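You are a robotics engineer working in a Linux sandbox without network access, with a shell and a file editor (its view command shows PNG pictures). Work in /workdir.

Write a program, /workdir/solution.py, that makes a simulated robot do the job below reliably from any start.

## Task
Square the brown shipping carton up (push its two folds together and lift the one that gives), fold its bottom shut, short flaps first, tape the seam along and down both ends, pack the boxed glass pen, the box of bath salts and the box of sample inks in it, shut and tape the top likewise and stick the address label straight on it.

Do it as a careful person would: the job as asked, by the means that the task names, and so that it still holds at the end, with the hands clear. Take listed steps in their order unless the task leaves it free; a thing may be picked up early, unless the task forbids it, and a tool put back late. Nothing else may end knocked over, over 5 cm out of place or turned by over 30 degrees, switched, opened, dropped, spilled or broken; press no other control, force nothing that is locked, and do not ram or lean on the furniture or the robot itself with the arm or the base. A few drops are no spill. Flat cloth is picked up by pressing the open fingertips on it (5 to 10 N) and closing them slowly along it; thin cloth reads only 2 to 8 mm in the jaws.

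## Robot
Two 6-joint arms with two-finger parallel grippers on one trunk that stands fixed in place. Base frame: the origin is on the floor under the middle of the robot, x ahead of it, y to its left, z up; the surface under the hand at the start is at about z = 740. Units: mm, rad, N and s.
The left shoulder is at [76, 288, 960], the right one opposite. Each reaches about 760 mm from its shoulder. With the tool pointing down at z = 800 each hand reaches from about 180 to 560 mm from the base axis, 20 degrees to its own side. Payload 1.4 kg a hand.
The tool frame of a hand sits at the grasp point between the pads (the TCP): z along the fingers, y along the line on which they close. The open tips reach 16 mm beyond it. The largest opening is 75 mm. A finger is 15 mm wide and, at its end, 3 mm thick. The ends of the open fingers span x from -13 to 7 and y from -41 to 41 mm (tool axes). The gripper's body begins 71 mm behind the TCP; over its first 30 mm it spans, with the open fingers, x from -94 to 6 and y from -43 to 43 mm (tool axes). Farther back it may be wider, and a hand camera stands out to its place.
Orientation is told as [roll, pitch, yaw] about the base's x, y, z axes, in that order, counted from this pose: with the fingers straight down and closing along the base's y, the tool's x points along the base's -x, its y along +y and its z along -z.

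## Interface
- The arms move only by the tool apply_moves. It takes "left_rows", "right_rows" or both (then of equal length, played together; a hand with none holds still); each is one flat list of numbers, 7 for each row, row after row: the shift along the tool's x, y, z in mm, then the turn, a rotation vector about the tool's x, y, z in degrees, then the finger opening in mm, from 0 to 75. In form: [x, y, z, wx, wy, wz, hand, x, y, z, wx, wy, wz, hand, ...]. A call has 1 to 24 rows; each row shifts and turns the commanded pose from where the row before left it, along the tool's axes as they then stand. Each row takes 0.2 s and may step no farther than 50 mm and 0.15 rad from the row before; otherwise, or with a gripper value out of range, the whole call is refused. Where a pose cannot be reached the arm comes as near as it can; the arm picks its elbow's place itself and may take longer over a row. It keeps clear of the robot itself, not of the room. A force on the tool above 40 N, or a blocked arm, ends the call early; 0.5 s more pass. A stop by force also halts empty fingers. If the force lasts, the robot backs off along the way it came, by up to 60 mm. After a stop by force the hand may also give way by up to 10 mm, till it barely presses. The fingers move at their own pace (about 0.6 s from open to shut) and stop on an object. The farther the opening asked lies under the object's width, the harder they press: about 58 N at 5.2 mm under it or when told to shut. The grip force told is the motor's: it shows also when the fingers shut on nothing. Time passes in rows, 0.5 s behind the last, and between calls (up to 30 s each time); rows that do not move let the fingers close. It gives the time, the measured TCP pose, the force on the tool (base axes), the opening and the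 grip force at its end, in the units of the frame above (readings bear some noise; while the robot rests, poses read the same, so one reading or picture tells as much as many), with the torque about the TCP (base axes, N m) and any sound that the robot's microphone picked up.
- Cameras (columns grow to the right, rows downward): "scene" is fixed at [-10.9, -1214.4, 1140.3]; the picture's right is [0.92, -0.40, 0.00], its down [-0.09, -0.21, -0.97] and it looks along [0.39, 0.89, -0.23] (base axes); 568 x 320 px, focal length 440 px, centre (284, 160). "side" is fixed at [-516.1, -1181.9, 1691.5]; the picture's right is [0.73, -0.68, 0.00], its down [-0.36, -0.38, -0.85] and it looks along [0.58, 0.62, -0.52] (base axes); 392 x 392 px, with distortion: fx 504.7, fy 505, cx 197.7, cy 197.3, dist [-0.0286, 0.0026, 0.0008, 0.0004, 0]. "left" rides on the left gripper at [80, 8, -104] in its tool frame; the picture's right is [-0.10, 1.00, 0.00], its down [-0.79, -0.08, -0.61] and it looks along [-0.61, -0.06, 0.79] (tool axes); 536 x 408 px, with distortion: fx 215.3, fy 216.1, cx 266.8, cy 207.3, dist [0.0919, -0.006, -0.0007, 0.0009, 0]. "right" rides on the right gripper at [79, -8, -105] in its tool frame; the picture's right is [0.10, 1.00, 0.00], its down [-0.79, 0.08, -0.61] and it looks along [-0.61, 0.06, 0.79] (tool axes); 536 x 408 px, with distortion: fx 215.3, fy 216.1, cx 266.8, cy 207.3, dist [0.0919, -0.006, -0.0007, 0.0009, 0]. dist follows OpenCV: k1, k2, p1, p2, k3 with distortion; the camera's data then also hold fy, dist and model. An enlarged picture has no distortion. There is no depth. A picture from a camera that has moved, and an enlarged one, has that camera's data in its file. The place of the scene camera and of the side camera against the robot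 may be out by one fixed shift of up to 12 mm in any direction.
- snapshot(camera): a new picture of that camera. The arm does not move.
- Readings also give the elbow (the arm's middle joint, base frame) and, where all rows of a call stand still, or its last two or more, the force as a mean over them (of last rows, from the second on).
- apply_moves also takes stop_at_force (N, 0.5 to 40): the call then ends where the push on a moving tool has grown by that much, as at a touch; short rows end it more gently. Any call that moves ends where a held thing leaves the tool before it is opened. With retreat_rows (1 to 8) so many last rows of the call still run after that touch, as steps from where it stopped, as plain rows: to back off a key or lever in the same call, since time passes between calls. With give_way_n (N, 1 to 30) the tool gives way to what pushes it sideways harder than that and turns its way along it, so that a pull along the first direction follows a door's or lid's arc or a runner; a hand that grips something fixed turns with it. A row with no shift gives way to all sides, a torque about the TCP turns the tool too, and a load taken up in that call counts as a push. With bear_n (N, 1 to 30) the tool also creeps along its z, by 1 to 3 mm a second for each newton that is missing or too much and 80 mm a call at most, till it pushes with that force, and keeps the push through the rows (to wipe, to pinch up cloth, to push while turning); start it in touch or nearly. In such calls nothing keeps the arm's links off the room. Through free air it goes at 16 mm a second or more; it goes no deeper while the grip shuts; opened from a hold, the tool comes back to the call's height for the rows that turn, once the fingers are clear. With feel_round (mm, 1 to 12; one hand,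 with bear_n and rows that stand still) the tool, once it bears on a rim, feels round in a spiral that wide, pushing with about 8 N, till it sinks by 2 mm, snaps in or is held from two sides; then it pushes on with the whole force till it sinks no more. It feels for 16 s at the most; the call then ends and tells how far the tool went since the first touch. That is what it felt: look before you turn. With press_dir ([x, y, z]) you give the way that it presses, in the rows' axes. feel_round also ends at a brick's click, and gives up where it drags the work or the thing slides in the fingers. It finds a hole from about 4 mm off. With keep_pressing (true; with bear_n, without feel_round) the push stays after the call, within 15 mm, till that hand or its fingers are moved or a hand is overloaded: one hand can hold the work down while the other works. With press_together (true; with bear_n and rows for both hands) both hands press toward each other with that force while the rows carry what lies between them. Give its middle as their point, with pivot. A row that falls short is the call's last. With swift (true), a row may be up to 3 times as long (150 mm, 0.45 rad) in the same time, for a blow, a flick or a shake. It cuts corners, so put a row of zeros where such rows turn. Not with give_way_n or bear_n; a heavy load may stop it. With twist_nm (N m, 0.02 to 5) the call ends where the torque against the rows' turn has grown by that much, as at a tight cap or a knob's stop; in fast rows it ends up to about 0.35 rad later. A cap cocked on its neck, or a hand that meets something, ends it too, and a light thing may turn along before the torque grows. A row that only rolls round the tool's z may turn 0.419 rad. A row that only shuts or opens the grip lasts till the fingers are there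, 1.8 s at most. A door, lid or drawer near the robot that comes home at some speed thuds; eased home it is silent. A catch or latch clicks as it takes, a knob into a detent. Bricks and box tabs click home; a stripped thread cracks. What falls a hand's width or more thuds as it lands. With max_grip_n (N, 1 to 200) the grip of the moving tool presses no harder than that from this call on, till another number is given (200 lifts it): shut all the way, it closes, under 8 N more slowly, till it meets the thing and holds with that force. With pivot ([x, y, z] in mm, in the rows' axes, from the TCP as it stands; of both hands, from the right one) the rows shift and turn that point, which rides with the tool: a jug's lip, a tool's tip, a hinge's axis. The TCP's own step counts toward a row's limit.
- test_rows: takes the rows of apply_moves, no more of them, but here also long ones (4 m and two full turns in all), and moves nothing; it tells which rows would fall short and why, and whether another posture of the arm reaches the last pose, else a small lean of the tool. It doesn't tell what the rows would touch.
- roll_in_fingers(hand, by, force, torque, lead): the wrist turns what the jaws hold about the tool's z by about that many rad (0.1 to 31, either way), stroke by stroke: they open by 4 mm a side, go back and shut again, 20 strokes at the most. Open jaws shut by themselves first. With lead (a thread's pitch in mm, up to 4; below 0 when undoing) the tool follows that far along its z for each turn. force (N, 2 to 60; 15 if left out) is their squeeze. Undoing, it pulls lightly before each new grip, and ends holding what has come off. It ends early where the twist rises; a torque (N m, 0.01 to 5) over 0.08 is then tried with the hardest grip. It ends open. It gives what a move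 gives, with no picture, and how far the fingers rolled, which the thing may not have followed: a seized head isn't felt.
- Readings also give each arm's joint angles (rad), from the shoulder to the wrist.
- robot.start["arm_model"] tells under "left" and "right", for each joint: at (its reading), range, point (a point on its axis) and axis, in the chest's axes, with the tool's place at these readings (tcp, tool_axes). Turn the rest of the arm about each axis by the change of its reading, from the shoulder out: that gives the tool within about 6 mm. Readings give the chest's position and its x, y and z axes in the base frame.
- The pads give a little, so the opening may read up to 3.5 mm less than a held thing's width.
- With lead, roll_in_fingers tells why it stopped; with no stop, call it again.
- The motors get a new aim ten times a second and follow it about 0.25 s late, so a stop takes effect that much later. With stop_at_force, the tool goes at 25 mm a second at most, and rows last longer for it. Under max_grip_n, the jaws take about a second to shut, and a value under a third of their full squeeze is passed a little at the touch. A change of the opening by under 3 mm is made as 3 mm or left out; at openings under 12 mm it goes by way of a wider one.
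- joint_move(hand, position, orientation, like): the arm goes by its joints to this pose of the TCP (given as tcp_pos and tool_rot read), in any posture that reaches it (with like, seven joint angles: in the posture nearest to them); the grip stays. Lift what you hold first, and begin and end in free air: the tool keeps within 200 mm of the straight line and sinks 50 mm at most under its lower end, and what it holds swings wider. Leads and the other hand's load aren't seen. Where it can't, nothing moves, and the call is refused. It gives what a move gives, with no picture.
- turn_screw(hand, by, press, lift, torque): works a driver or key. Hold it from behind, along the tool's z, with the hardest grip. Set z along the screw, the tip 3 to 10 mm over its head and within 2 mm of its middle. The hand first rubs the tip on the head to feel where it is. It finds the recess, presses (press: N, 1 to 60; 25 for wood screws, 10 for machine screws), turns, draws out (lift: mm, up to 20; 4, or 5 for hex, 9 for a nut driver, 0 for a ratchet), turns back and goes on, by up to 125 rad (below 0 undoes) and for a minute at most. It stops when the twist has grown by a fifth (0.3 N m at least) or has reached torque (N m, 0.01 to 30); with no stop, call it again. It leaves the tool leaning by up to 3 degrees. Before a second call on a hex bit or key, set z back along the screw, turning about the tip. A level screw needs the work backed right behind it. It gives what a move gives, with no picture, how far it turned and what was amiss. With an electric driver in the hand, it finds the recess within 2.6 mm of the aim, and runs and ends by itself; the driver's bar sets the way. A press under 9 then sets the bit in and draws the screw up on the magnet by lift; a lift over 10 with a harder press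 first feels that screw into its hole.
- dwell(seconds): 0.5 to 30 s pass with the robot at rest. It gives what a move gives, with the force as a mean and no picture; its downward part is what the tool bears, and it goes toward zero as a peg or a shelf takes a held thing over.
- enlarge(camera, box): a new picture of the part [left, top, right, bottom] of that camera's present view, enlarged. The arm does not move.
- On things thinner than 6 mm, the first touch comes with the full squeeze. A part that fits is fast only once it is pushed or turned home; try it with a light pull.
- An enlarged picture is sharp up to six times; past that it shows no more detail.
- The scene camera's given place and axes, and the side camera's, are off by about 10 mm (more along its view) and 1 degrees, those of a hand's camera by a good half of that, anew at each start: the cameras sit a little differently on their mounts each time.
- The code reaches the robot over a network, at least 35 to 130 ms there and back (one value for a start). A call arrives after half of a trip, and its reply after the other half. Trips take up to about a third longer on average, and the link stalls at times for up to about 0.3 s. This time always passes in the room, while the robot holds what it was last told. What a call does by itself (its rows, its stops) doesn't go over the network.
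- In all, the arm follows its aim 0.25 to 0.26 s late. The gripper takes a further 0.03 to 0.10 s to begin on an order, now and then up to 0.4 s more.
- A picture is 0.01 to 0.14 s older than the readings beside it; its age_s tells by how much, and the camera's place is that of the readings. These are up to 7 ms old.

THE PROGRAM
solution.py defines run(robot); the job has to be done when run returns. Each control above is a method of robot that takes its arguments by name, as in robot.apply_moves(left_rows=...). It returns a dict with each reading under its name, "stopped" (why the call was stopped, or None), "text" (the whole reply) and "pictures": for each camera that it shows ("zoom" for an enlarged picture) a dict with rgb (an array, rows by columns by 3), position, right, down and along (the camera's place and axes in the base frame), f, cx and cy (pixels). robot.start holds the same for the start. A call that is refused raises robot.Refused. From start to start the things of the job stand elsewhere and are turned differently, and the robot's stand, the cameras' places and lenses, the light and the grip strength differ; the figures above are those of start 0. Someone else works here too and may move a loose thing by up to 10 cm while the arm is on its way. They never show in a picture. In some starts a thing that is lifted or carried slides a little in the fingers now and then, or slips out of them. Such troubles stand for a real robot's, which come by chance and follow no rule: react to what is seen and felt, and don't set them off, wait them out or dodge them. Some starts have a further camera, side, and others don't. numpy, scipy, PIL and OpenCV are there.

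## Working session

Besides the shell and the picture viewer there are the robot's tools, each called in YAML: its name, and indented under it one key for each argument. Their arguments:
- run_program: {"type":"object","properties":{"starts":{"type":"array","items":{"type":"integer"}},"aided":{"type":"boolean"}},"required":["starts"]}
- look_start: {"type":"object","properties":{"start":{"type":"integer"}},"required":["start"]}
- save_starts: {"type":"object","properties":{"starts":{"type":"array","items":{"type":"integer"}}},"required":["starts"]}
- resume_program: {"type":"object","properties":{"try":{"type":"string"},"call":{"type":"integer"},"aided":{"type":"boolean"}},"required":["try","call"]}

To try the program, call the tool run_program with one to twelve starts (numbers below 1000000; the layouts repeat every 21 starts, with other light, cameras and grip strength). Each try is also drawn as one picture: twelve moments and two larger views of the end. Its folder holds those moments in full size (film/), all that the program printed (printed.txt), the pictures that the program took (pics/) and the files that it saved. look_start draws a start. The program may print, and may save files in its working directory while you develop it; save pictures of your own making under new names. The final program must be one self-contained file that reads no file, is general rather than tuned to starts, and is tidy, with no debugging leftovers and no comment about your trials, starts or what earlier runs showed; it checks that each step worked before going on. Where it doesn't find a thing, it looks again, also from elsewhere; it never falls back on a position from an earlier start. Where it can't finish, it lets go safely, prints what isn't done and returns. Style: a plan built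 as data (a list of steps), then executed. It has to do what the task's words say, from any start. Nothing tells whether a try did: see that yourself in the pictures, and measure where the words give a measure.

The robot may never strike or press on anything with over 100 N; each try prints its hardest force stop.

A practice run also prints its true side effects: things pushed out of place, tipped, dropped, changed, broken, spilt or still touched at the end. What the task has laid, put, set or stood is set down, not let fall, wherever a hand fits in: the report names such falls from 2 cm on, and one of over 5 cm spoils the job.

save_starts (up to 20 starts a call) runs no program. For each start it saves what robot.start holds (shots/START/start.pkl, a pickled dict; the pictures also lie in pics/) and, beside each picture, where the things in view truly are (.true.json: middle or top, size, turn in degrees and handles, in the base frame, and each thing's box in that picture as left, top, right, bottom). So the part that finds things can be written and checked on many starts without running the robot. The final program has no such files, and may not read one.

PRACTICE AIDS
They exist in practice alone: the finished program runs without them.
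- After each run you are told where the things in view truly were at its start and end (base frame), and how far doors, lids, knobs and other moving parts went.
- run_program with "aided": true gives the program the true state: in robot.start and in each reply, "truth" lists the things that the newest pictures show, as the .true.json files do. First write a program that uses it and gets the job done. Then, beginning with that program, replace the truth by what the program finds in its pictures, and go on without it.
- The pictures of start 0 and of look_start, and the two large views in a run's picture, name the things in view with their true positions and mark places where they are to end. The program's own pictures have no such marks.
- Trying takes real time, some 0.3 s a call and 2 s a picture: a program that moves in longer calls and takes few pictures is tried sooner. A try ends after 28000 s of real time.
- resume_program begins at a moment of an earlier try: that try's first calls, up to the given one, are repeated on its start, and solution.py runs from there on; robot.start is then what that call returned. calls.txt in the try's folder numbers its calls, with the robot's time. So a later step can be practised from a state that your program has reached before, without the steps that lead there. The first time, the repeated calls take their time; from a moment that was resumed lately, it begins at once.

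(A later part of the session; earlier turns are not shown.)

View /tmp/ma.png

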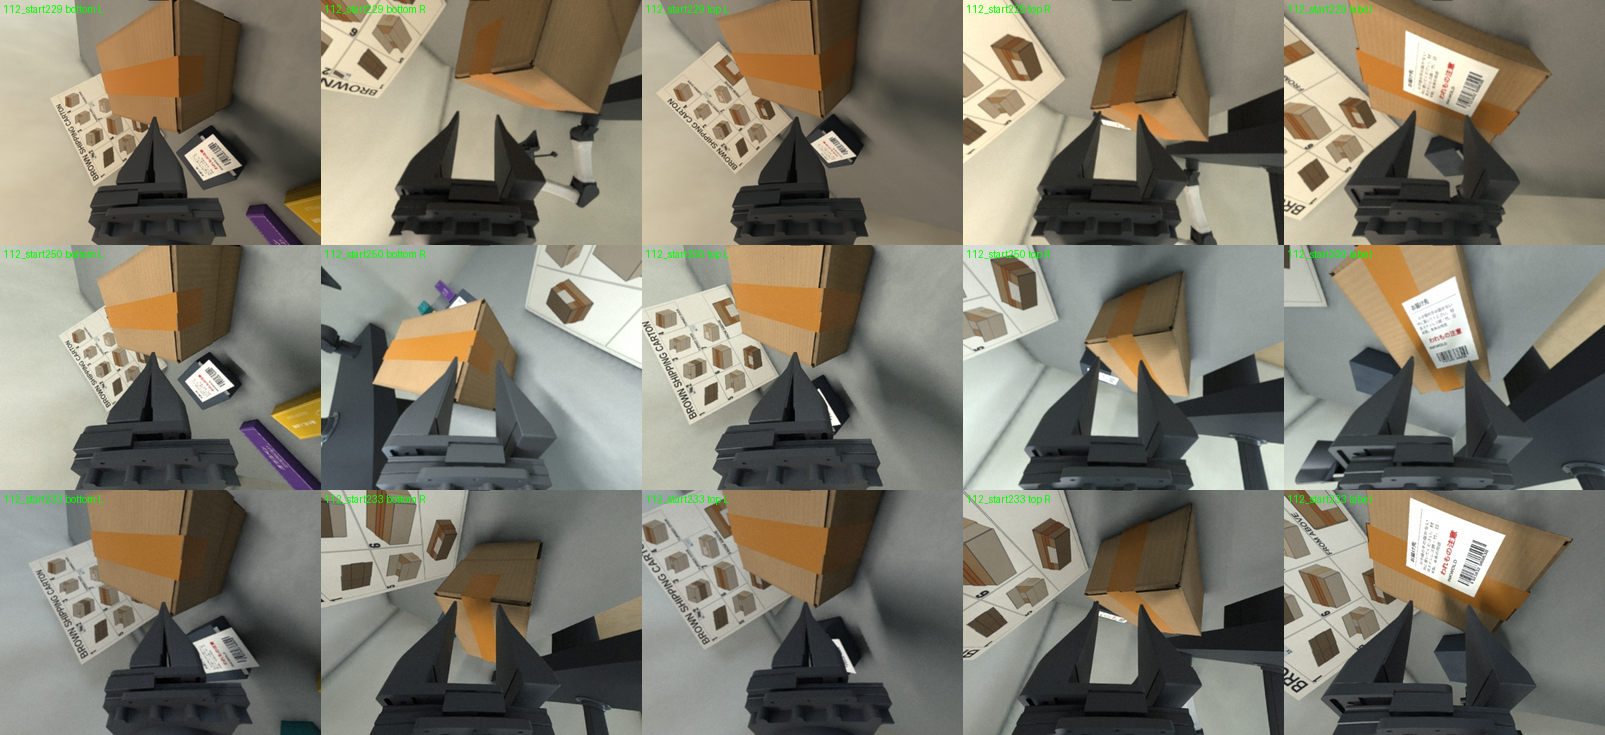

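View /tmp/mb.png

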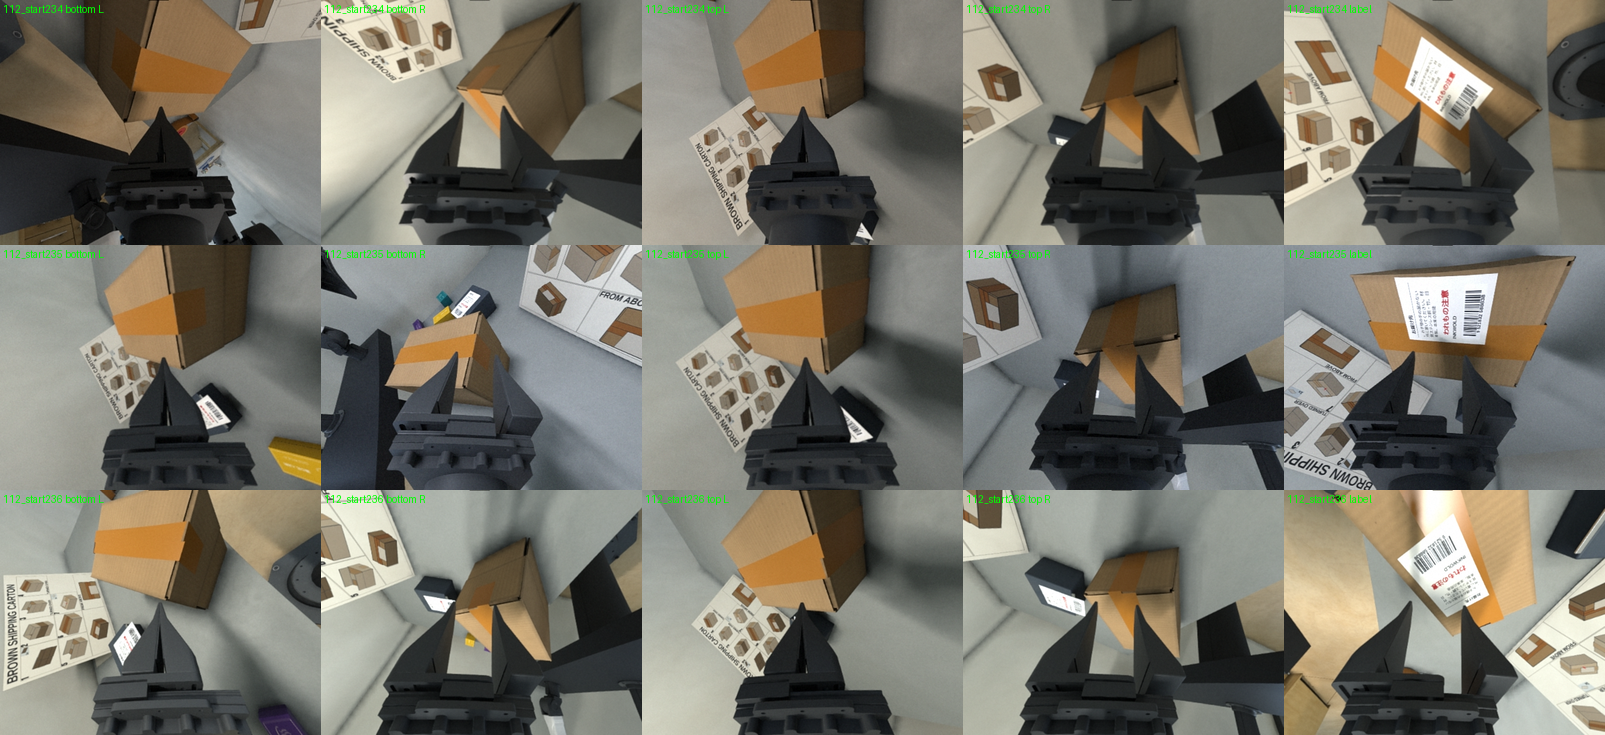

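run_program:
  starts: [237,238,239,240,241,248]
  aided: false

```text
start 237: the program ran to its end; ended at 1548 s after 961 calls; force stops 0; side effects: none; picture: runs/113_start237/film.png
truly, at the start (base frame, mm): brown shipping carton middle [482.0, -117.0, 742.0], turned -86.0 degrees; boxed glass pen middle [393.0, 162.0, 756.0], turned -112.0 degrees; brown shipping carton inside top [432.0, -120.0, 818.0], turned -86.0 degrees; box of bath salts middle [511.0, 323.0, 760.0], turned -104.0 degrees; box of sample inks middle [547.0, 114.0, 762.0], turned -52.0 degrees; address label middle [663.0, 167.0, 815.0], turned -115.0 degrees; brown shipping carton left bottom flap middle [389.0, -83.0, 748.0], turned to 0.0 degrees (shut 90.0, open 0.0); brown shipping carton front bottom flap middle [388.0, -123.0, 742.0], turned to 0.0 degrees (shut 90.0, open 0.0); brown shipping carton back bottom flap middle [398.0, -273.0, 751.0], turned to 0.0 degrees (shut 90.0, open 0.0); brown shipping carton left wall middle [479.0, -77.0, 748.0], turned to 2.0 degrees (shut 90.0, open 0.0); brown shipping carton right bottom flap middle [405.0, -313.0, 744.0], turned to -0.0 degrees (shut 90.0, open 0.0); brown shipping carton back wall middle [492.0, -266.0, 751.0], turned to 178.0 degrees (shut 90.0, open 0.0); brown shipping carton right wall middle [495.0, -307.0, 744.0], turned to 2.0 degrees (shut 90.0, open 0.0); brown shipping carton left top flap middle [568.0, -71.0, 748.0], turned to 0.0 degrees (shut 90.0, open 0.0); brown shipping carton front top flap middle [575.0, -110.0, 742.0], turned to 0.0 degrees (shut 90.0, open 0.0); label feeder middle [686.0, 156.0, 777.0], turned -115.0 degrees
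truly, at the end (base frame, mm): brown shipping carton middle [509.0, -120.0, 797.0], turned -50.0 degrees; boxed glass pen middle [485.0, -137.0, 764.0], turned 131.0 degrees; brown shipping carton inside top [450.0, -169.0, 748.0], turned -50.0 degrees; box of bath salts middle [441.0, -181.0, 767.0], turned -50.0 degrees; box of sample inks middle [436.0, -182.0, 810.0], turned 40.0 degrees; address label middle [424.0, -187.0, 855.0], turned -139.0 degrees; brown shipping carton back top flap middle [419.0, -193.0, 853.0], turned to 90.3 degrees (shut 90.0, open 0.0); brown shipping carton back wall middle [390.0, -217.0, 797.0], turned to 89.3 degrees (shut 90.0, open 0.0); brown shipping carton right top flap middle [501.0, -228.0, 849.0], turned to 90.5 degrees (shut 90.0, open 0.0); brown shipping carton left top flap middle [398.0, -109.0, 849.0], turned to 90.3 degrees (shut 90.0, open 0.0); brown shipping carton right wall middle [525.0, -258.0, 797.0], turned to 90.7 degrees (shut 90.0, open 0.0); brown shipping carton front top flap middle [480.0, -144.0, 853.0], turned to 90.2 degrees (shut 90.0, open 0.0); brown shipping carton back bottom flap middle [419.0, -193.0, 742.0], turned to 90.0 degrees (shut 90.0, open 0.0); brown shipping carton right bottom flap middle [501.0, -228.0, 745.0], turned to 89.7 degrees (shut 90.0, open 0.0); brown shipping carton left wall middle [374.0, -79.0, 797.0], turned to 90.7 degrees (shut 90.0, open 0.0); brown shipping carton left bottom flap middle [398.0, -109.0, 745.0], turned to 89.7 degrees (shut 90.0, open 0.0)
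truly, parts that move: brown shipping carton left bottom flap turns from 90 (shut) to 0 (open) degrees: 0 at the start, 0 to 146 on the way, 89.7 at the end; brown shipping carton front bottom flap turns from 90 (shut) to 0 (open) degrees: 0 at the start, -0.5 to 90.4 on the way, 90 at the end; brown shipping carton back bottom flap turns from 90 (shut) to 0 (open) degrees: 0 at the start, -0.7 to 90.3 on the way, 90 at the end; brown shipping carton left wall turns from 90 (shut) to 0 (open) degrees: 2 at the start, 2 to 135 on the way, 90.7 at the end; brown shipping carton right bottom flap turns from 90 (shut) to 0 (open) degrees: -0 at the start, -0 to 150.8 on the way, 89.7 at the end; brown shipping carton back wall turns from 90 (shut) to 0 (open) degrees: 178 at the start, 45 to 178 on the way, 89.3 at the end; brown shipping carton right wall turns from 90 (shut) to 0 (open) degrees: 2 at the start, 2 to 135 on the way, 90.7 at the end; brown shipping carton left top flap turns from 90 (shut) to 0 (open) degrees: 0 at the start, 0 to 149.5 on the way, 90.3 at the end
Done.

start 238: the program ran to its end; ended at 1746 s after 1023 calls; force stops 0; side effects: none; picture: runs/113_start238/film.png
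truly, at the start (base frame, mm): brown shipping carton middle [513.0, -252.0, 742.0], turned -68.0 degrees; boxed glass pen middle [379.0, 36.0, 756.0], turned -112.0 degrees; brown shipping carton inside top [467.0, -270.0, 818.0], turned -68.0 degrees; box of bath salts middle [510.0, -34.0, 760.0], turned 12.0 degrees; box of sample inks middle [633.0, 122.0, 762.0], turned 91.0 degrees; address label middle [616.0, -28.0, 815.0], turned -89.0 degrees; brown shipping carton left bottom flap middle [414.0, -249.0, 748.0], turned to 0.0 degrees (shut 90.0, open 0.0); brown shipping carton front bottom flap middle [426.0, -287.0, 742.0], turned to 0.0 degrees (shut 90.0, open 0.0); brown shipping carton left wall middle [498.0, -214.0, 748.0], turned to 2.0 degrees (shut 90.0, open 0.0); brown shipping carton back bottom flap middle [483.0, -426.0, 751.0], turned to 0.0 degrees (shut 90.0, open 0.0); brown shipping carton left top flap middle [581.0, -180.0, 748.0], turned to 0.0 degrees (shut 90.0, open 0.0); brown shipping carton front top flap middle [600.0, -216.0, 742.0], turned to 0.0 degrees (shut 90.0, open 0.0); brown shipping carton back wall middle [570.0, -390.0, 751.0], turned to 178.0 degrees (shut 90.0, open 0.0); brown shipping carton right bottom flap middle [502.0, -462.0, 744.0], turned to -0.0 degrees (shut 90.0, open 0.0); label feeder middle [642.0, -27.0, 777.0], turned -89.0 degrees
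truly, at the end (base frame, mm): brown shipping carton middle [508.0, -114.0, 797.0], turned -50.0 degrees; boxed glass pen middle [489.0, -128.0, 764.0], turned -50.0 degrees; brown shipping carton inside top [450.0, -163.0, 748.0], turned -50.0 degrees; box of bath salts middle [445.0, -173.0, 767.0], turned -52.0 degrees; box of sample inks middle [438.0, -179.0, 810.0], turned 41.0 degrees; address label middle [427.0, -186.0, 855.0], turned -139.0 degrees; brown shipping carton back top flap middle [425.0, -193.0, 853.0], turned to 90.2 degrees (shut 90.0, open 0.0); brown shipping carton back wall middle [396.0, -218.0, 797.0], turned to 92.6 degrees (shut 90.0, open 0.0); brown shipping carton right top flap middle [502.0, -227.0, 849.0], turned to 89.9 degrees (shut 90.0, open 0.0); brown shipping carton left top flap middle [402.0, -105.0, 849.0], turned to 89.9 degrees (shut 90.0, open 0.0); brown shipping carton right wall middle [528.0, -255.0, 797.0], turned to 87.4 degrees (shut 90.0, open 0.0); brown shipping carton front top flap middle [479.0, -138.0, 853.0], turned to 90.2 degrees (shut 90.0, open 0.0); brown shipping carton back bottom flap middle [425.0, -193.0, 742.0], turned to 90.0 degrees (shut 90.0, open 0.0); brown shipping carton right bottom flap middle [502.0, -227.0, 745.0], turned to 89.7 degrees (shut 90.0, open 0.0); brown shipping carton left wall middle [376.0, -77.0, 797.0], turned to 87.4 degrees (shut 90.0, open 0.0); brown shipping carton left bottom flap middle [402.0, -105.0, 745.0], turned to 89.7 degrees (shut 90.0, open 0.0)
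truly, parts that move: brown shipping carton left bottom flap turns from 90 (shut) to 0 (open) degrees: 0 at the start, 0 to 145.7 on the way, 89.7 at the end; brown shipping carton front bottom flap turns from 90 (shut) to 0 (open) degrees: 0 at the start, -0.6 to 90.3 on the way, 90 at the end; brown shipping carton left wall turns from 90 (shut) to 0 (open) degrees: 2 at the start, 2 to 135 on the way, 87.4 at the end; brown shipping carton back bottom flap turns from 90 (shut) to 0 (open) degrees: 0 at the start, -0.8 to 90.3 on the way, 90 at the end; brown shipping carton left top flap turns from 90 (shut) to 0 (open) degrees: 0 at the start, 0 to 147 on the way, 89.9 at the end; brown shipping carton front top flap turns from 90 (shut) to 0 (open) degrees: 0 at the start, -1.3 to 90.3 on the way, 90.2 at the end; brown shipping carton back wall turns from 90 (shut) to 0 (open) degrees: 178 at the start, 45 to 178 on the way, 92.6 at the end; brown shipping carton right bottom flap turns from 90 (shut) to 0 (open) degrees: -0 at the start, -0 to 150.1 on the way, 89.7 at the end
move the goods out of the way: a hand has lost what it held
pack the bath salts: the bath salts no longer lies as the grasp needs it
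pack the bath salts: the bath salts no longer lies as the grasp needs it
pack the inks: the hand has missed the inks
Done.

start 239: the program ran to its end; ended at 1852 s after 1095 calls; force stops 0; side effects: none; picture: runs/113_start239/film.png
truly, at the start (base frame, mm): brown shipping carton middle [441.0, -200.0, 742.0], turned -69.0 degrees; boxed glass pen middle [366.0, 121.0, 756.0], turned -86.0 degrees; brown shipping carton inside top [395.0, -218.0, 818.0], turned -69.0 degrees; box of bath salts middle [471.0, 168.0, 760.0], turned 174.0 degrees; box of sample inks middle [463.0, 37.0, 762.0], turned 16.0 degrees; address label middle [606.0, 124.0, 815.0], turned -71.0 degrees; brown shipping carton left bottom flap middle [343.0, -195.0, 748.0], turned to 0.0 degrees (shut 90.0, open 0.0); brown shipping carton front bottom flap middle [353.0, -234.0, 742.0], turned to 0.0 degrees (shut 90.0, open 0.0); brown shipping carton left wall middle [427.0, -163.0, 748.0], turned to 2.0 degrees (shut 90.0, open 0.0); brown shipping carton left top flap middle [511.0, -131.0, 748.0], turned to 0.0 degrees (shut 90.0, open 0.0); brown shipping carton back bottom flap middle [407.0, -374.0, 751.0], turned to 0.0 degrees (shut 90.0, open 0.0); brown shipping carton front top flap middle [529.0, -167.0, 742.0], turned to 0.0 degrees (shut 90.0, open 0.0); brown shipping carton back wall middle [494.0, -340.0, 751.0], turned to 178.0 degrees (shut 90.0, open 0.0); brown shipping carton right bottom flap middle [425.0, -410.0, 744.0], turned to -0.0 degrees (shut 90.0, open 0.0); brown shipping carton right wall middle [509.0, -378.0, 744.0], turned to 2.0 degrees (shut 90.0, open 0.0); brown shipping carton back top flap middle [582.0, -307.0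, 751.0], turned to 0.0 degrees (shut 90.0, open 0.0)
truly, at the end (base frame, mm): brown shipping carton middle [503.0, -117.0, 797.0], turned -47.0 degrees; boxed glass pen middle [476.0, -138.0, 764.0], turned 135.0 degrees; brown shipping carton inside top [447.0, -170.0, 748.0], turned -47.0 degrees; box of bath salts middle [433.0, -176.0, 767.0], turned 133.0 degrees; box of sample inks middle [434.0, -181.0, 810.0], turned 44.0 degrees; address label middle [415.0, -185.0, 855.0], turned -137.0 degrees; brown shipping carton back top flap middle [415.0, -193.0, 853.0], turned to 90.3 degrees (shut 90.0, open 0.0); brown shipping carton back wall middle [388.0, -219.0, 797.0], turned to 88.0 degrees (shut 90.0, open 0.0); brown shipping carton right top flap middle [500.0, -225.0, 849.0], turned to 90.0 degrees (shut 90.0, open 0.0); brown shipping carton left top flap middle [390.0, -112.0, 849.0], turned to 90.1 degrees (shut 90.0, open 0.0); brown shipping carton front top flap middle [475.0, -144.0, 853.0], turned to 90.2 degrees (shut 90.0, open 0.0); brown shipping carton right wall middle [525.0, -253.0, 797.0], turned to 92.0 degrees (shut 90.0, open 0.0); brown shipping carton back bottom flap middle [415.0, -193.0, 742.0], turned to 90.0 degrees (shut 90.0, open 0.0); red tape gun middle [504.0, -515.0, 769.0], turned 3.0 degrees; brown shipping carton left wall middle [365.0, -83.0, 797.0], turned to 92.0 degrees (shut 90.0, open 0.0); brown shipping carton left bottom flap middle [390.0, -112.0, 745.0], turned to 89.7 degrees (shut 90.0, open 0.0)
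truly, parts that move: brown shipping carton left bottom flap turns from 90 (shut) to 0 (open) degrees: 0 at the start, -0.8 to 146 on the way, 89.7 at the end; brown shipping carton front bottom flap turns from 90 (shut) to 0 (open) degrees: 0 at the start, -0.7 to 90.3 on the way, 90 at the end; brown shipping carton left wall turns from 90 (shut) to 0 (open) degrees: 2 at the start, 2 to 135 on the way, 92 at the end; brown shipping carton left top flap turns from 90 (shut) to 0 (open) degrees: 0 at the start, 0 to 148.6 on the way, 90.1 at the end; brown shipping carton back bottom flap turns from 90 (shut) to 0 (open) degrees: 0 at the start, -0.7 to 90.3 on the way, 90 at the end; brown shipping carton front top flap turns from 90 (shut) to 0 (open) degrees: 0 at the start, -0.3 to 90.3 on the way, 90.2 at the end; brown shipping carton back wall turns from 90 (shut) to 0 (open) degrees: 178 at the start, 45 to 178 on the way, 88 at the end; brown shipping carton right bottom flap turns from 90 (shut) to 0 (open) degrees: -0 at the start, -0 to 149.6 on the way, 89.7 at the end
push the carton's folds together: the fingertips have slipped off the carton
pack the bath salts: a hand has lost what it held
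pack the bath salts: something is in the way of the bath salts
Done.

start 240: the program ran to its end; ended at 1902 s after 1186 calls; force stops 0; side effects: none; picture: runs/113_start240/film.png
truly, at the start (base frame, mm): brown shipping carton middle [539.0, -157.0, 742.0], turned -101.0 degrees; boxed glass pen middle [524.0, 248.0, 756.0], turned -74.0 degrees; brown shipping carton inside top [490.0, -148.0, 818.0], turned -101.0 degrees; box of bath salts middle [692.0, 233.0, 760.0], turned -124.0 degrees; box of sample inks middle [594.0, 64.0, 762.0], turned -59.0 degrees; address label middle [718.0, 73.0, 815.0], turned -112.0 degrees; brown shipping carton front bottom flap middle [447.0, -140.0, 742.0], turned to 0.0 degrees (shut 90.0, open 0.0); brown shipping carton left bottom flap middle [458.0, -101.0, 748.0], turned to 0.0 degrees (shut 90.0, open 0.0); brown shipping carton back bottom flap middle [419.0, -287.0, 751.0], turned to 0.0 degrees (shut 90.0, open 0.0); brown shipping carton right bottom flap middle [415.0, -327.0, 744.0], turned to -0.0 degrees (shut 90.0, open 0.0); brown shipping carton left wall middle [546.0, -118.0, 748.0], turned to 2.0 degrees (shut 90.0, open 0.0); brown shipping carton back wall middle [511.0, -304.0, 751.0], turned to 178.0 degrees (shut 90.0, open 0.0); brown shipping carton right wall middle [504.0, -344.0, 744.0], turned to 2.0 degrees (shut 90.0, open 0.0); brown shipping carton left top flap middle [635.0, -134.0, 748.0], turned to 0.0 degrees (shut 90.0, open 0.0); brown shipping carton front top flap middle [631.0, -174.0, 742.0], turned to 0.0 degrees (shut 90.0, open 0.0); brown shipping carton back top flap middle [603.0, -322.0, 751.0], turned to 0.0 degrees (shut 90.0, open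 0.0)
truly, at the end (base frame, mm): brown shipping carton middle [534.0, -111.0, 797.0], turned -50.0 degrees; boxed glass pen middle [512.0, -134.0, 764.0], turned -49.0 degrees; brown shipping carton inside top [475.0, -161.0, 748.0], turned -50.0 degrees; box of bath salts middle [468.0, -173.0, 767.0], turned 130.0 degrees; box of sample inks middle [463.0, -175.0, 810.0], turned -139.0 degrees; address label middle [455.0, -181.0, 855.0], turned -140.0 degrees; brown shipping carton back top flap middle [450.0, -190.0, 853.0], turned to 90.3 degrees (shut 90.0, open 0.0); brown shipping carton back wall middle [421.0, -215.0, 797.0], turned to 92.4 degrees (shut 90.0, open 0.0); brown shipping carton right top flap middle [527.0, -224.0, 849.0], turned to 90.2 degrees (shut 90.0, open 0.0); brown shipping carton left top flap middle [428.0, -102.0, 849.0], turned to 89.9 degrees (shut 90.0, open 0.0); brown shipping carton right wall middle [553.0, -253.0, 797.0], turned to 87.6 degrees (shut 90.0, open 0.0); brown shipping carton back bottom flap middle [450.0, -190.0, 742.0], turned to 90.0 degrees (shut 90.0, open 0.0); brown shipping carton front top flap middle [505.0, -136.0, 853.0], turned to 90.2 degrees (shut 90.0, open 0.0); brown shipping carton right bottom flap middle [527.0, -224.0, 745.0], turned to 89.7 degrees (shut 90.0, open 0.0); brown shipping carton left wall middle [402.0, -74.0, 797.0], turned to 87.6 degrees (shut 90.0, open 0.0); brown shipping carton left bottom flap middle [428.0, -102.0, 745.0], turned to 89.7 degrees (shut 90.0, open 0.0)
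truly, parts that move: brown shipping carton front bottom flap turns from 90 (shut) to 0 (open) degrees: 0 at the start, -0.2 to 90.4 on the way, 90 at the end; brown shipping carton left bottom flap turns from 90 (shut) to 0 (open) degrees: 0 at the start, 0 to 154.5 on the way, 89.7 at the end; brown shipping carton back bottom flap turns from 90 (shut) to 0 (open) degrees: 0 at the start, -0.3 to 90.4 on the way, 90 at the end; brown shipping carton right bottom flap turns from 90 (shut) to 0 (open) degrees: -0 at the start, -0 to 145.6 on the way, 89.7 at the end; brown shipping carton left wall turns from 90 (shut) to 0 (open) degrees: 2 at the start, 2 to 135 on the way, 87.6 at the end; brown shipping carton back wall turns from 90 (shut) to 0 (open) degrees: 178 at the start, 45 to 178 on the way, 92.4 at the end; brown shipping carton right wall turns from 90 (shut) to 0 (open) degrees: 2 at the start, 2 to 135 on the way, 87.6 at the end; brown shipping carton left top flap turns from 90 (shut) to 0 (open) degrees: 0 at the start, 0 to 142.6 on the way, 89.9 at the end
Done.

start 241: the program ran to its end; ended at 1621 s after 969 calls; force stops 0; side effects: none; picture: runs/113_start241/film.png
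truly, at the start (base frame, mm): boxed glass pen middle [239.0, 122.0, 756.0], turned -89.0 degrees; brown shipping carton inside top [326.0, -211.0, 818.0], turned -72.0 degrees; box of bath salts middle [382.0, 143.0, 760.0], turned 139.0 degrees; box of sample inks middle [345.0, -2.0, 762.0], turned -133.0 degrees; address label middle [510.0, 115.0, 815.0], turned -110.0 degrees; brown shipping carton left bottom flap middle [275.0, -185.0, 748.0], turned to 0.0 degrees (shut 90.0, open 0.0); brown shipping carton front bottom flap middle [283.0, -225.0, 742.0], turned to 0.0 degrees (shut 90.0, open 0.0); brown shipping carton left wall middle [360.0, -158.0, 748.0], turned to 2.0 degrees (shut 90.0, open 0.0); brown shipping carton back bottom flap middle [329.0, -367.0, 751.0], turned to 0.0 degrees (shut 90.0, open 0.0); brown shipping carton left top flap middle [446.0, -130.0, 748.0], turned to 0.0 degrees (shut 90.0, open 0.0); brown shipping carton front top flap middle [462.0, -167.0, 742.0], turned to 0.0 degrees (shut 90.0, open 0.0); brown shipping carton back wall middle [419.0, -339.0, 751.0], turned to 178.0 degrees (shut 90.0, open 0.0); brown shipping carton right bottom flap middle [345.0, -404.0, 744.0], turned to -0.0 degrees (shut 90.0, open 0.0); brown shipping carton back top flap middle [508.0, -310.0, 751.0], turned to 0.0 degrees (shut 90.0, open 0.0); label feeder middle [535.0, 106.0, 777.0], turned -110.0 degrees
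truly, at the end (base frame, mm): brown shipping carton middle [513.0, -114.0, 797.0], turned -50.0 degrees; boxed glass pen middle [489.0, -132.0, 764.0], turned 129.0 degrees; brown shipping carton inside top [454.0, -163.0, 748.0], turned -50.0 degrees; box of bath salts middle [443.0, -174.0, 767.0], turned -51.0 degrees; box of sample inks middle [441.0, -174.0, 810.0], turned 40.0 degrees; address label middle [422.0, -178.0, 855.0], turned -140.0 degrees; brown shipping carton back top flap middle [421.0, -184.0, 853.0], turned to 90.2 degrees (shut 90.0, open 0.0); brown shipping carton back wall middle [392.0, -209.0, 797.0], turned to 87.9 degrees (shut 90.0, open 0.0); brown shipping carton right top flap middle [504.0, -220.0, 849.0], turned to 89.9 degrees (shut 90.0, open 0.0); red tape gun middle [448.0, -535.0, 769.0], turned 9.0 degrees; brown shipping carton left top flap middle [400.0, -102.0, 849.0], turned to 89.9 degrees (shut 90.0, open 0.0); brown shipping carton right wall middle [527.0, -251.0, 797.0], turned to 92.1 degrees (shut 90.0, open 0.0); brown shipping carton front top flap middle [483.0, -138.0, 853.0], turned to 90.2 degrees (shut 90.0, open 0.0); brown shipping carton back bottom flap middle [421.0, -184.0, 742.0], turned to 90.0 degrees (shut 90.0, open 0.0); label feeder middle [535.0, 106.0, 777.0], turned -110.0 degrees; brown shipping carton left wall middle [377.0, -72.0, 797.0], turned to 92.1 degrees (shut 90.0, open 0.0)
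truly, parts that move: brown shipping carton left bottom flap turns from 90 (shut) to 0 (open) degrees: 0 at the start, 0 to 142 on the way, 89.7 at the end; brown shipping carton front bottom flap turns from 90 (shut) to 0 (open) degrees: 0 at the start, 0 to 90.3 on the way, 90 at the end; brown shipping carton left wall turns from 90 (shut) to 0 (open) degrees: 2 at the start, 2 to 135 on the way, 92.1 at the end; brown shipping carton back bottom flap turns from 90 (shut) to 0 (open) degrees: 0 at the start, 0 to 90.3 on the way, 90 at the end; brown shipping carton left top flap turns from 90 (shut) to 0 (open) degrees: 0 at the start, 0 to 148.4 on the way, 89.9 at the end; brown shipping carton front top flap turns from 90 (shut) to 0 (open) degrees: 0 at the start, -0.8 to 90.3 on the way, 90.2 at the end; brown shipping carton back wall turns from 90 (shut) to 0 (open) degrees: 178 at the start, 45 to 178 on the way, 87.9 at the end; brown shipping carton right bottom flap turns from 90 (shut) to 0 (open) degrees: -0 at the start, -0 to 150.3 on the way, 89.7 at the end
pack the bath salts: the bath salts no longer lies as the grasp needs it
Done.

start 248: the program ran to its end; ended at 1827 s after 1101 calls; force stops 0; side effects: none; picture: runs/113_start248/film.png
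truly, at the start (base frame, mm): brown shipping carton middle [412.0, -225.0, 742.0], turned -85.0 degrees; boxed glass pen middle [305.0, 75.0, 756.0], turned -91.0 degrees; brown shipping carton inside top [362.0, -229.0, 818.0], turned -85.0 degrees; box of bath salts middle [408.0, 25.0, 760.0], turned -70.0 degrees; box of sample inks middle [555.0, 118.0, 762.0], turned -104.0 degrees; address label middle [586.0, -68.0, 815.0], turned -67.0 degrees; brown shipping carton front bottom flap middle [318.0, -233.0, 742.0], turned to 0.0 degrees (shut 90.0, open 0.0); brown shipping carton left bottom flap middle [319.0, -193.0, 748.0], turned to 0.0 degrees (shut 90.0, open 0.0); brown shipping carton back bottom flap middle [331.0, -383.0, 751.0], turned to 0.0 degrees (shut 90.0, open 0.0); brown shipping carton left wall middle [408.0, -185.0, 748.0], turned to 2.0 degrees (shut 90.0, open 0.0); brown shipping carton back wall middle [425.0, -374.0, 751.0], turned to 178.0 degrees (shut 90.0, open 0.0); brown shipping carton right bottom flap middle [339.0, -422.0, 744.0], turned to -0.0 degrees (shut 90.0, open 0.0); brown shipping carton right wall middle [428.0, -415.0, 744.0], turned to 2.0 degrees (shut 90.0, open 0.0); brown shipping carton left top flap middle [498.0, -177.0, 748.0], turned to 0.0 degrees (shut 90.0, open 0.0); brown shipping carton front top flap middle [505.0, -217.0, 742.0], turned to 0.0 degrees (shut 90.0, open 0.0); brown shipping carton back top flap middle [518.0, -366.0, 751.0], turned to 0.0 degrees (shut 90.0, open 0.0)
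truly, at the end (base frame, mm): brown shipping carton middle [421.0, -193.0, 797.0], turned -45.0 degrees; boxed glass pen middle [398.0, -215.0, 764.0], turned -45.0 degrees; brown shipping carton inside top [366.0, -247.0, 748.0], turned -45.0 degrees; box of bath salts middle [354.0, -261.0, 767.0], turned 135.0 degrees; box of sample inks middle [352.0, -262.0, 810.0], turned -135.0 degrees; address label middle [346.0, -263.0, 855.0], turned -134.0 degrees; brown shipping carton back top flap middle [339.0, -274.0, 853.0], turned to 90.3 degrees (shut 90.0, open 0.0); brown shipping carton back wall middle [312.0, -301.0, 797.0], turned to 90.0 degrees (shut 90.0, open 0.0); brown shipping carton right top flap middle [422.0, -303.0, 849.0], turned to 90.0 degrees (shut 90.0, open 0.0); brown shipping carton left top flap middle [311.0, -191.0, 849.0], turned to 90.0 degrees (shut 90.0, open 0.0); brown shipping carton front top flap middle [394.0, -220.0, 853.0], turned to 90.2 degrees (shut 90.0, open 0.0); brown shipping carton right wall middle [449.0, -330.0, 797.0], turned to 90.0 degrees (shut 90.0, open 0.0); brown shipping carton back bottom flap middle [339.0, -274.0, 742.0], turned to 90.0 degrees (shut 90.0, open 0.0); brown shipping carton left wall middle [284.0, -164.0, 797.0], turned to 90.0 degrees (shut 90.0, open 0.0); brown shipping carton left bottom flap middle [311.0, -191.0, 745.0], turned to 89.7 degrees (shut 90.0, open 0.0); brown shipping carton front bottom flap middle [394.0, -220.0, 742.0], turned to 90.0 degrees (shut 90.0, open 0.0)
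truly, parts that move: brown shipping carton front bottom flap turns from 90 (shut) to 0 (open) degrees: 0 at the start, 0 to 90.5 on the way, 90 at the end; brown shipping carton left bottom flap turns from 90 (shut) to 0 (open) degrees: 0 at the start, 0 to 144 on the way, 89.7 at the end; brown shipping carton back bottom flap turns from 90 (shut) to 0 (open) degrees: 0 at the start, 0 to 90.3 on the way, 90 at the end; brown shipping carton left wall turns from 90 (shut) to 0 (open) degrees: 2 at the start, 2 to 135 on the way, 90 at the end; brown shipping carton back wall turns from 90 (shut) to 0 (open) degrees: 178 at the start, 45 to 178 on the way, 90 at the end; brown shipping carton right bottom flap turns from 90 (shut) to 0 (open) degrees: -0 at the start, -0 to 155.2 on the way, 89.7 at the end; brown shipping carton right wall turns from 90 (shut) to 0 (open) degrees: 2 at the start, 2 to 135 on the way, 90 at the end; brown shipping carton left top flap turns from 90 (shut) to 0 (open) degrees: 0 at the start, 0 to 148 on the way, 90 at the end
pack the bath salts: a hand has lost what it held
pack the inks: a hand has lost what it held
Done.
```

```bash
cd /workdir && cmp solution.py runs/final_112.py && echo "solution.py = final_112"; B=-2 python3 tools/endviews.py 113_start237 113_start238 113_start239; cp /tmp/m.png /tmp/ma.png; B=-2 python3 tools/endviews.py 113_start240 113_start241 113_start248; cp /tmp/m.png /tmp/mb.png; for d in runs/11[23]_start*; do echo "== $d"; cat $d/printed.txt; echo; done | grep -v '^$'
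```

```text
solution.py = final_112
113_start237 gaps ['692.0', '1358.2', '1509.6'] tapes ['692.0', '1358.2'] ['453_left', '457_right', '907_left', '911_right', '991_right']
113_start238 gaps ['774.4', '1559.2', '1703.4'] tapes ['774.4', '1559.2'] ['483_left', '490_right', '976_left', '980_right', '1057_right']
113_start239 gaps ['849.4', '1656.2', '1807.5'] tapes ['849.4', '1656.2'] ['526_left', '532_right', '1049_left', '1053_right', '1129_right']
113_start240 gaps ['716.7', '886.2', '1035.6', '1715.7', '1861.5'] tapes ['886.2', '1035.6', '1715.7'] ['674_left', '681_right', '1136_left', '1140_right', '1220_right']
113_start241 gaps ['738.4', '1426.6', '1574.7'] tapes ['738.4', '1426.6'] ['466_left', '470_right', '918_left', '922_right', '996_right']
113_start248 gaps ['766.0', '1579.5', '1781.0'] tapes ['766.0', '1579.5'] ['501_left', '507_right', '1026_left', '1030_right', '1132_right']
== runs/112_start229
Done.
== runs/112_start233
Done.
== runs/112_start234
Done.
== runs/112_start235
lay the tape gun ready: the hand has missed the tape gun
push the carton's folds together: the fingertips have slipped off the carton
push the carton's folds together: the fingertips have slipped off the carton
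tape the bottom: the hand has missed the tape gun
Done.
== runs/112_start236
Done.
== runs/112_start250
move the goods out of the way: a hand has lost what it held
pack the pen: the pen no longer lies as the grasp needs it
Done.
== runs/113_start237
Done.
== runs/113_start238
move the goods out of the way: a hand has lost what it held
pack the bath salts: the bath salts no longer lies as the grasp needs it
pack the bath salts: the bath salts no longer lies as the grasp needs it
pack the inks: the hand has missed the inks
Done.
== runs/113_start239
push the carton's folds together: the fingertips have slipped off the carton
pack the bath salts: a hand has lost what it held
pack the bath salts: something is in the way of the bath salts
Done.
== runs/113_start240
Done.
== runs/113_start241
pack the bath salts: the bath salts no longer lies as the grasp needs it
Done.
== runs/113_start248
pack the bath salts: a hand has lost what it held
pack the inks: a hand has lost what it held
Done.
```

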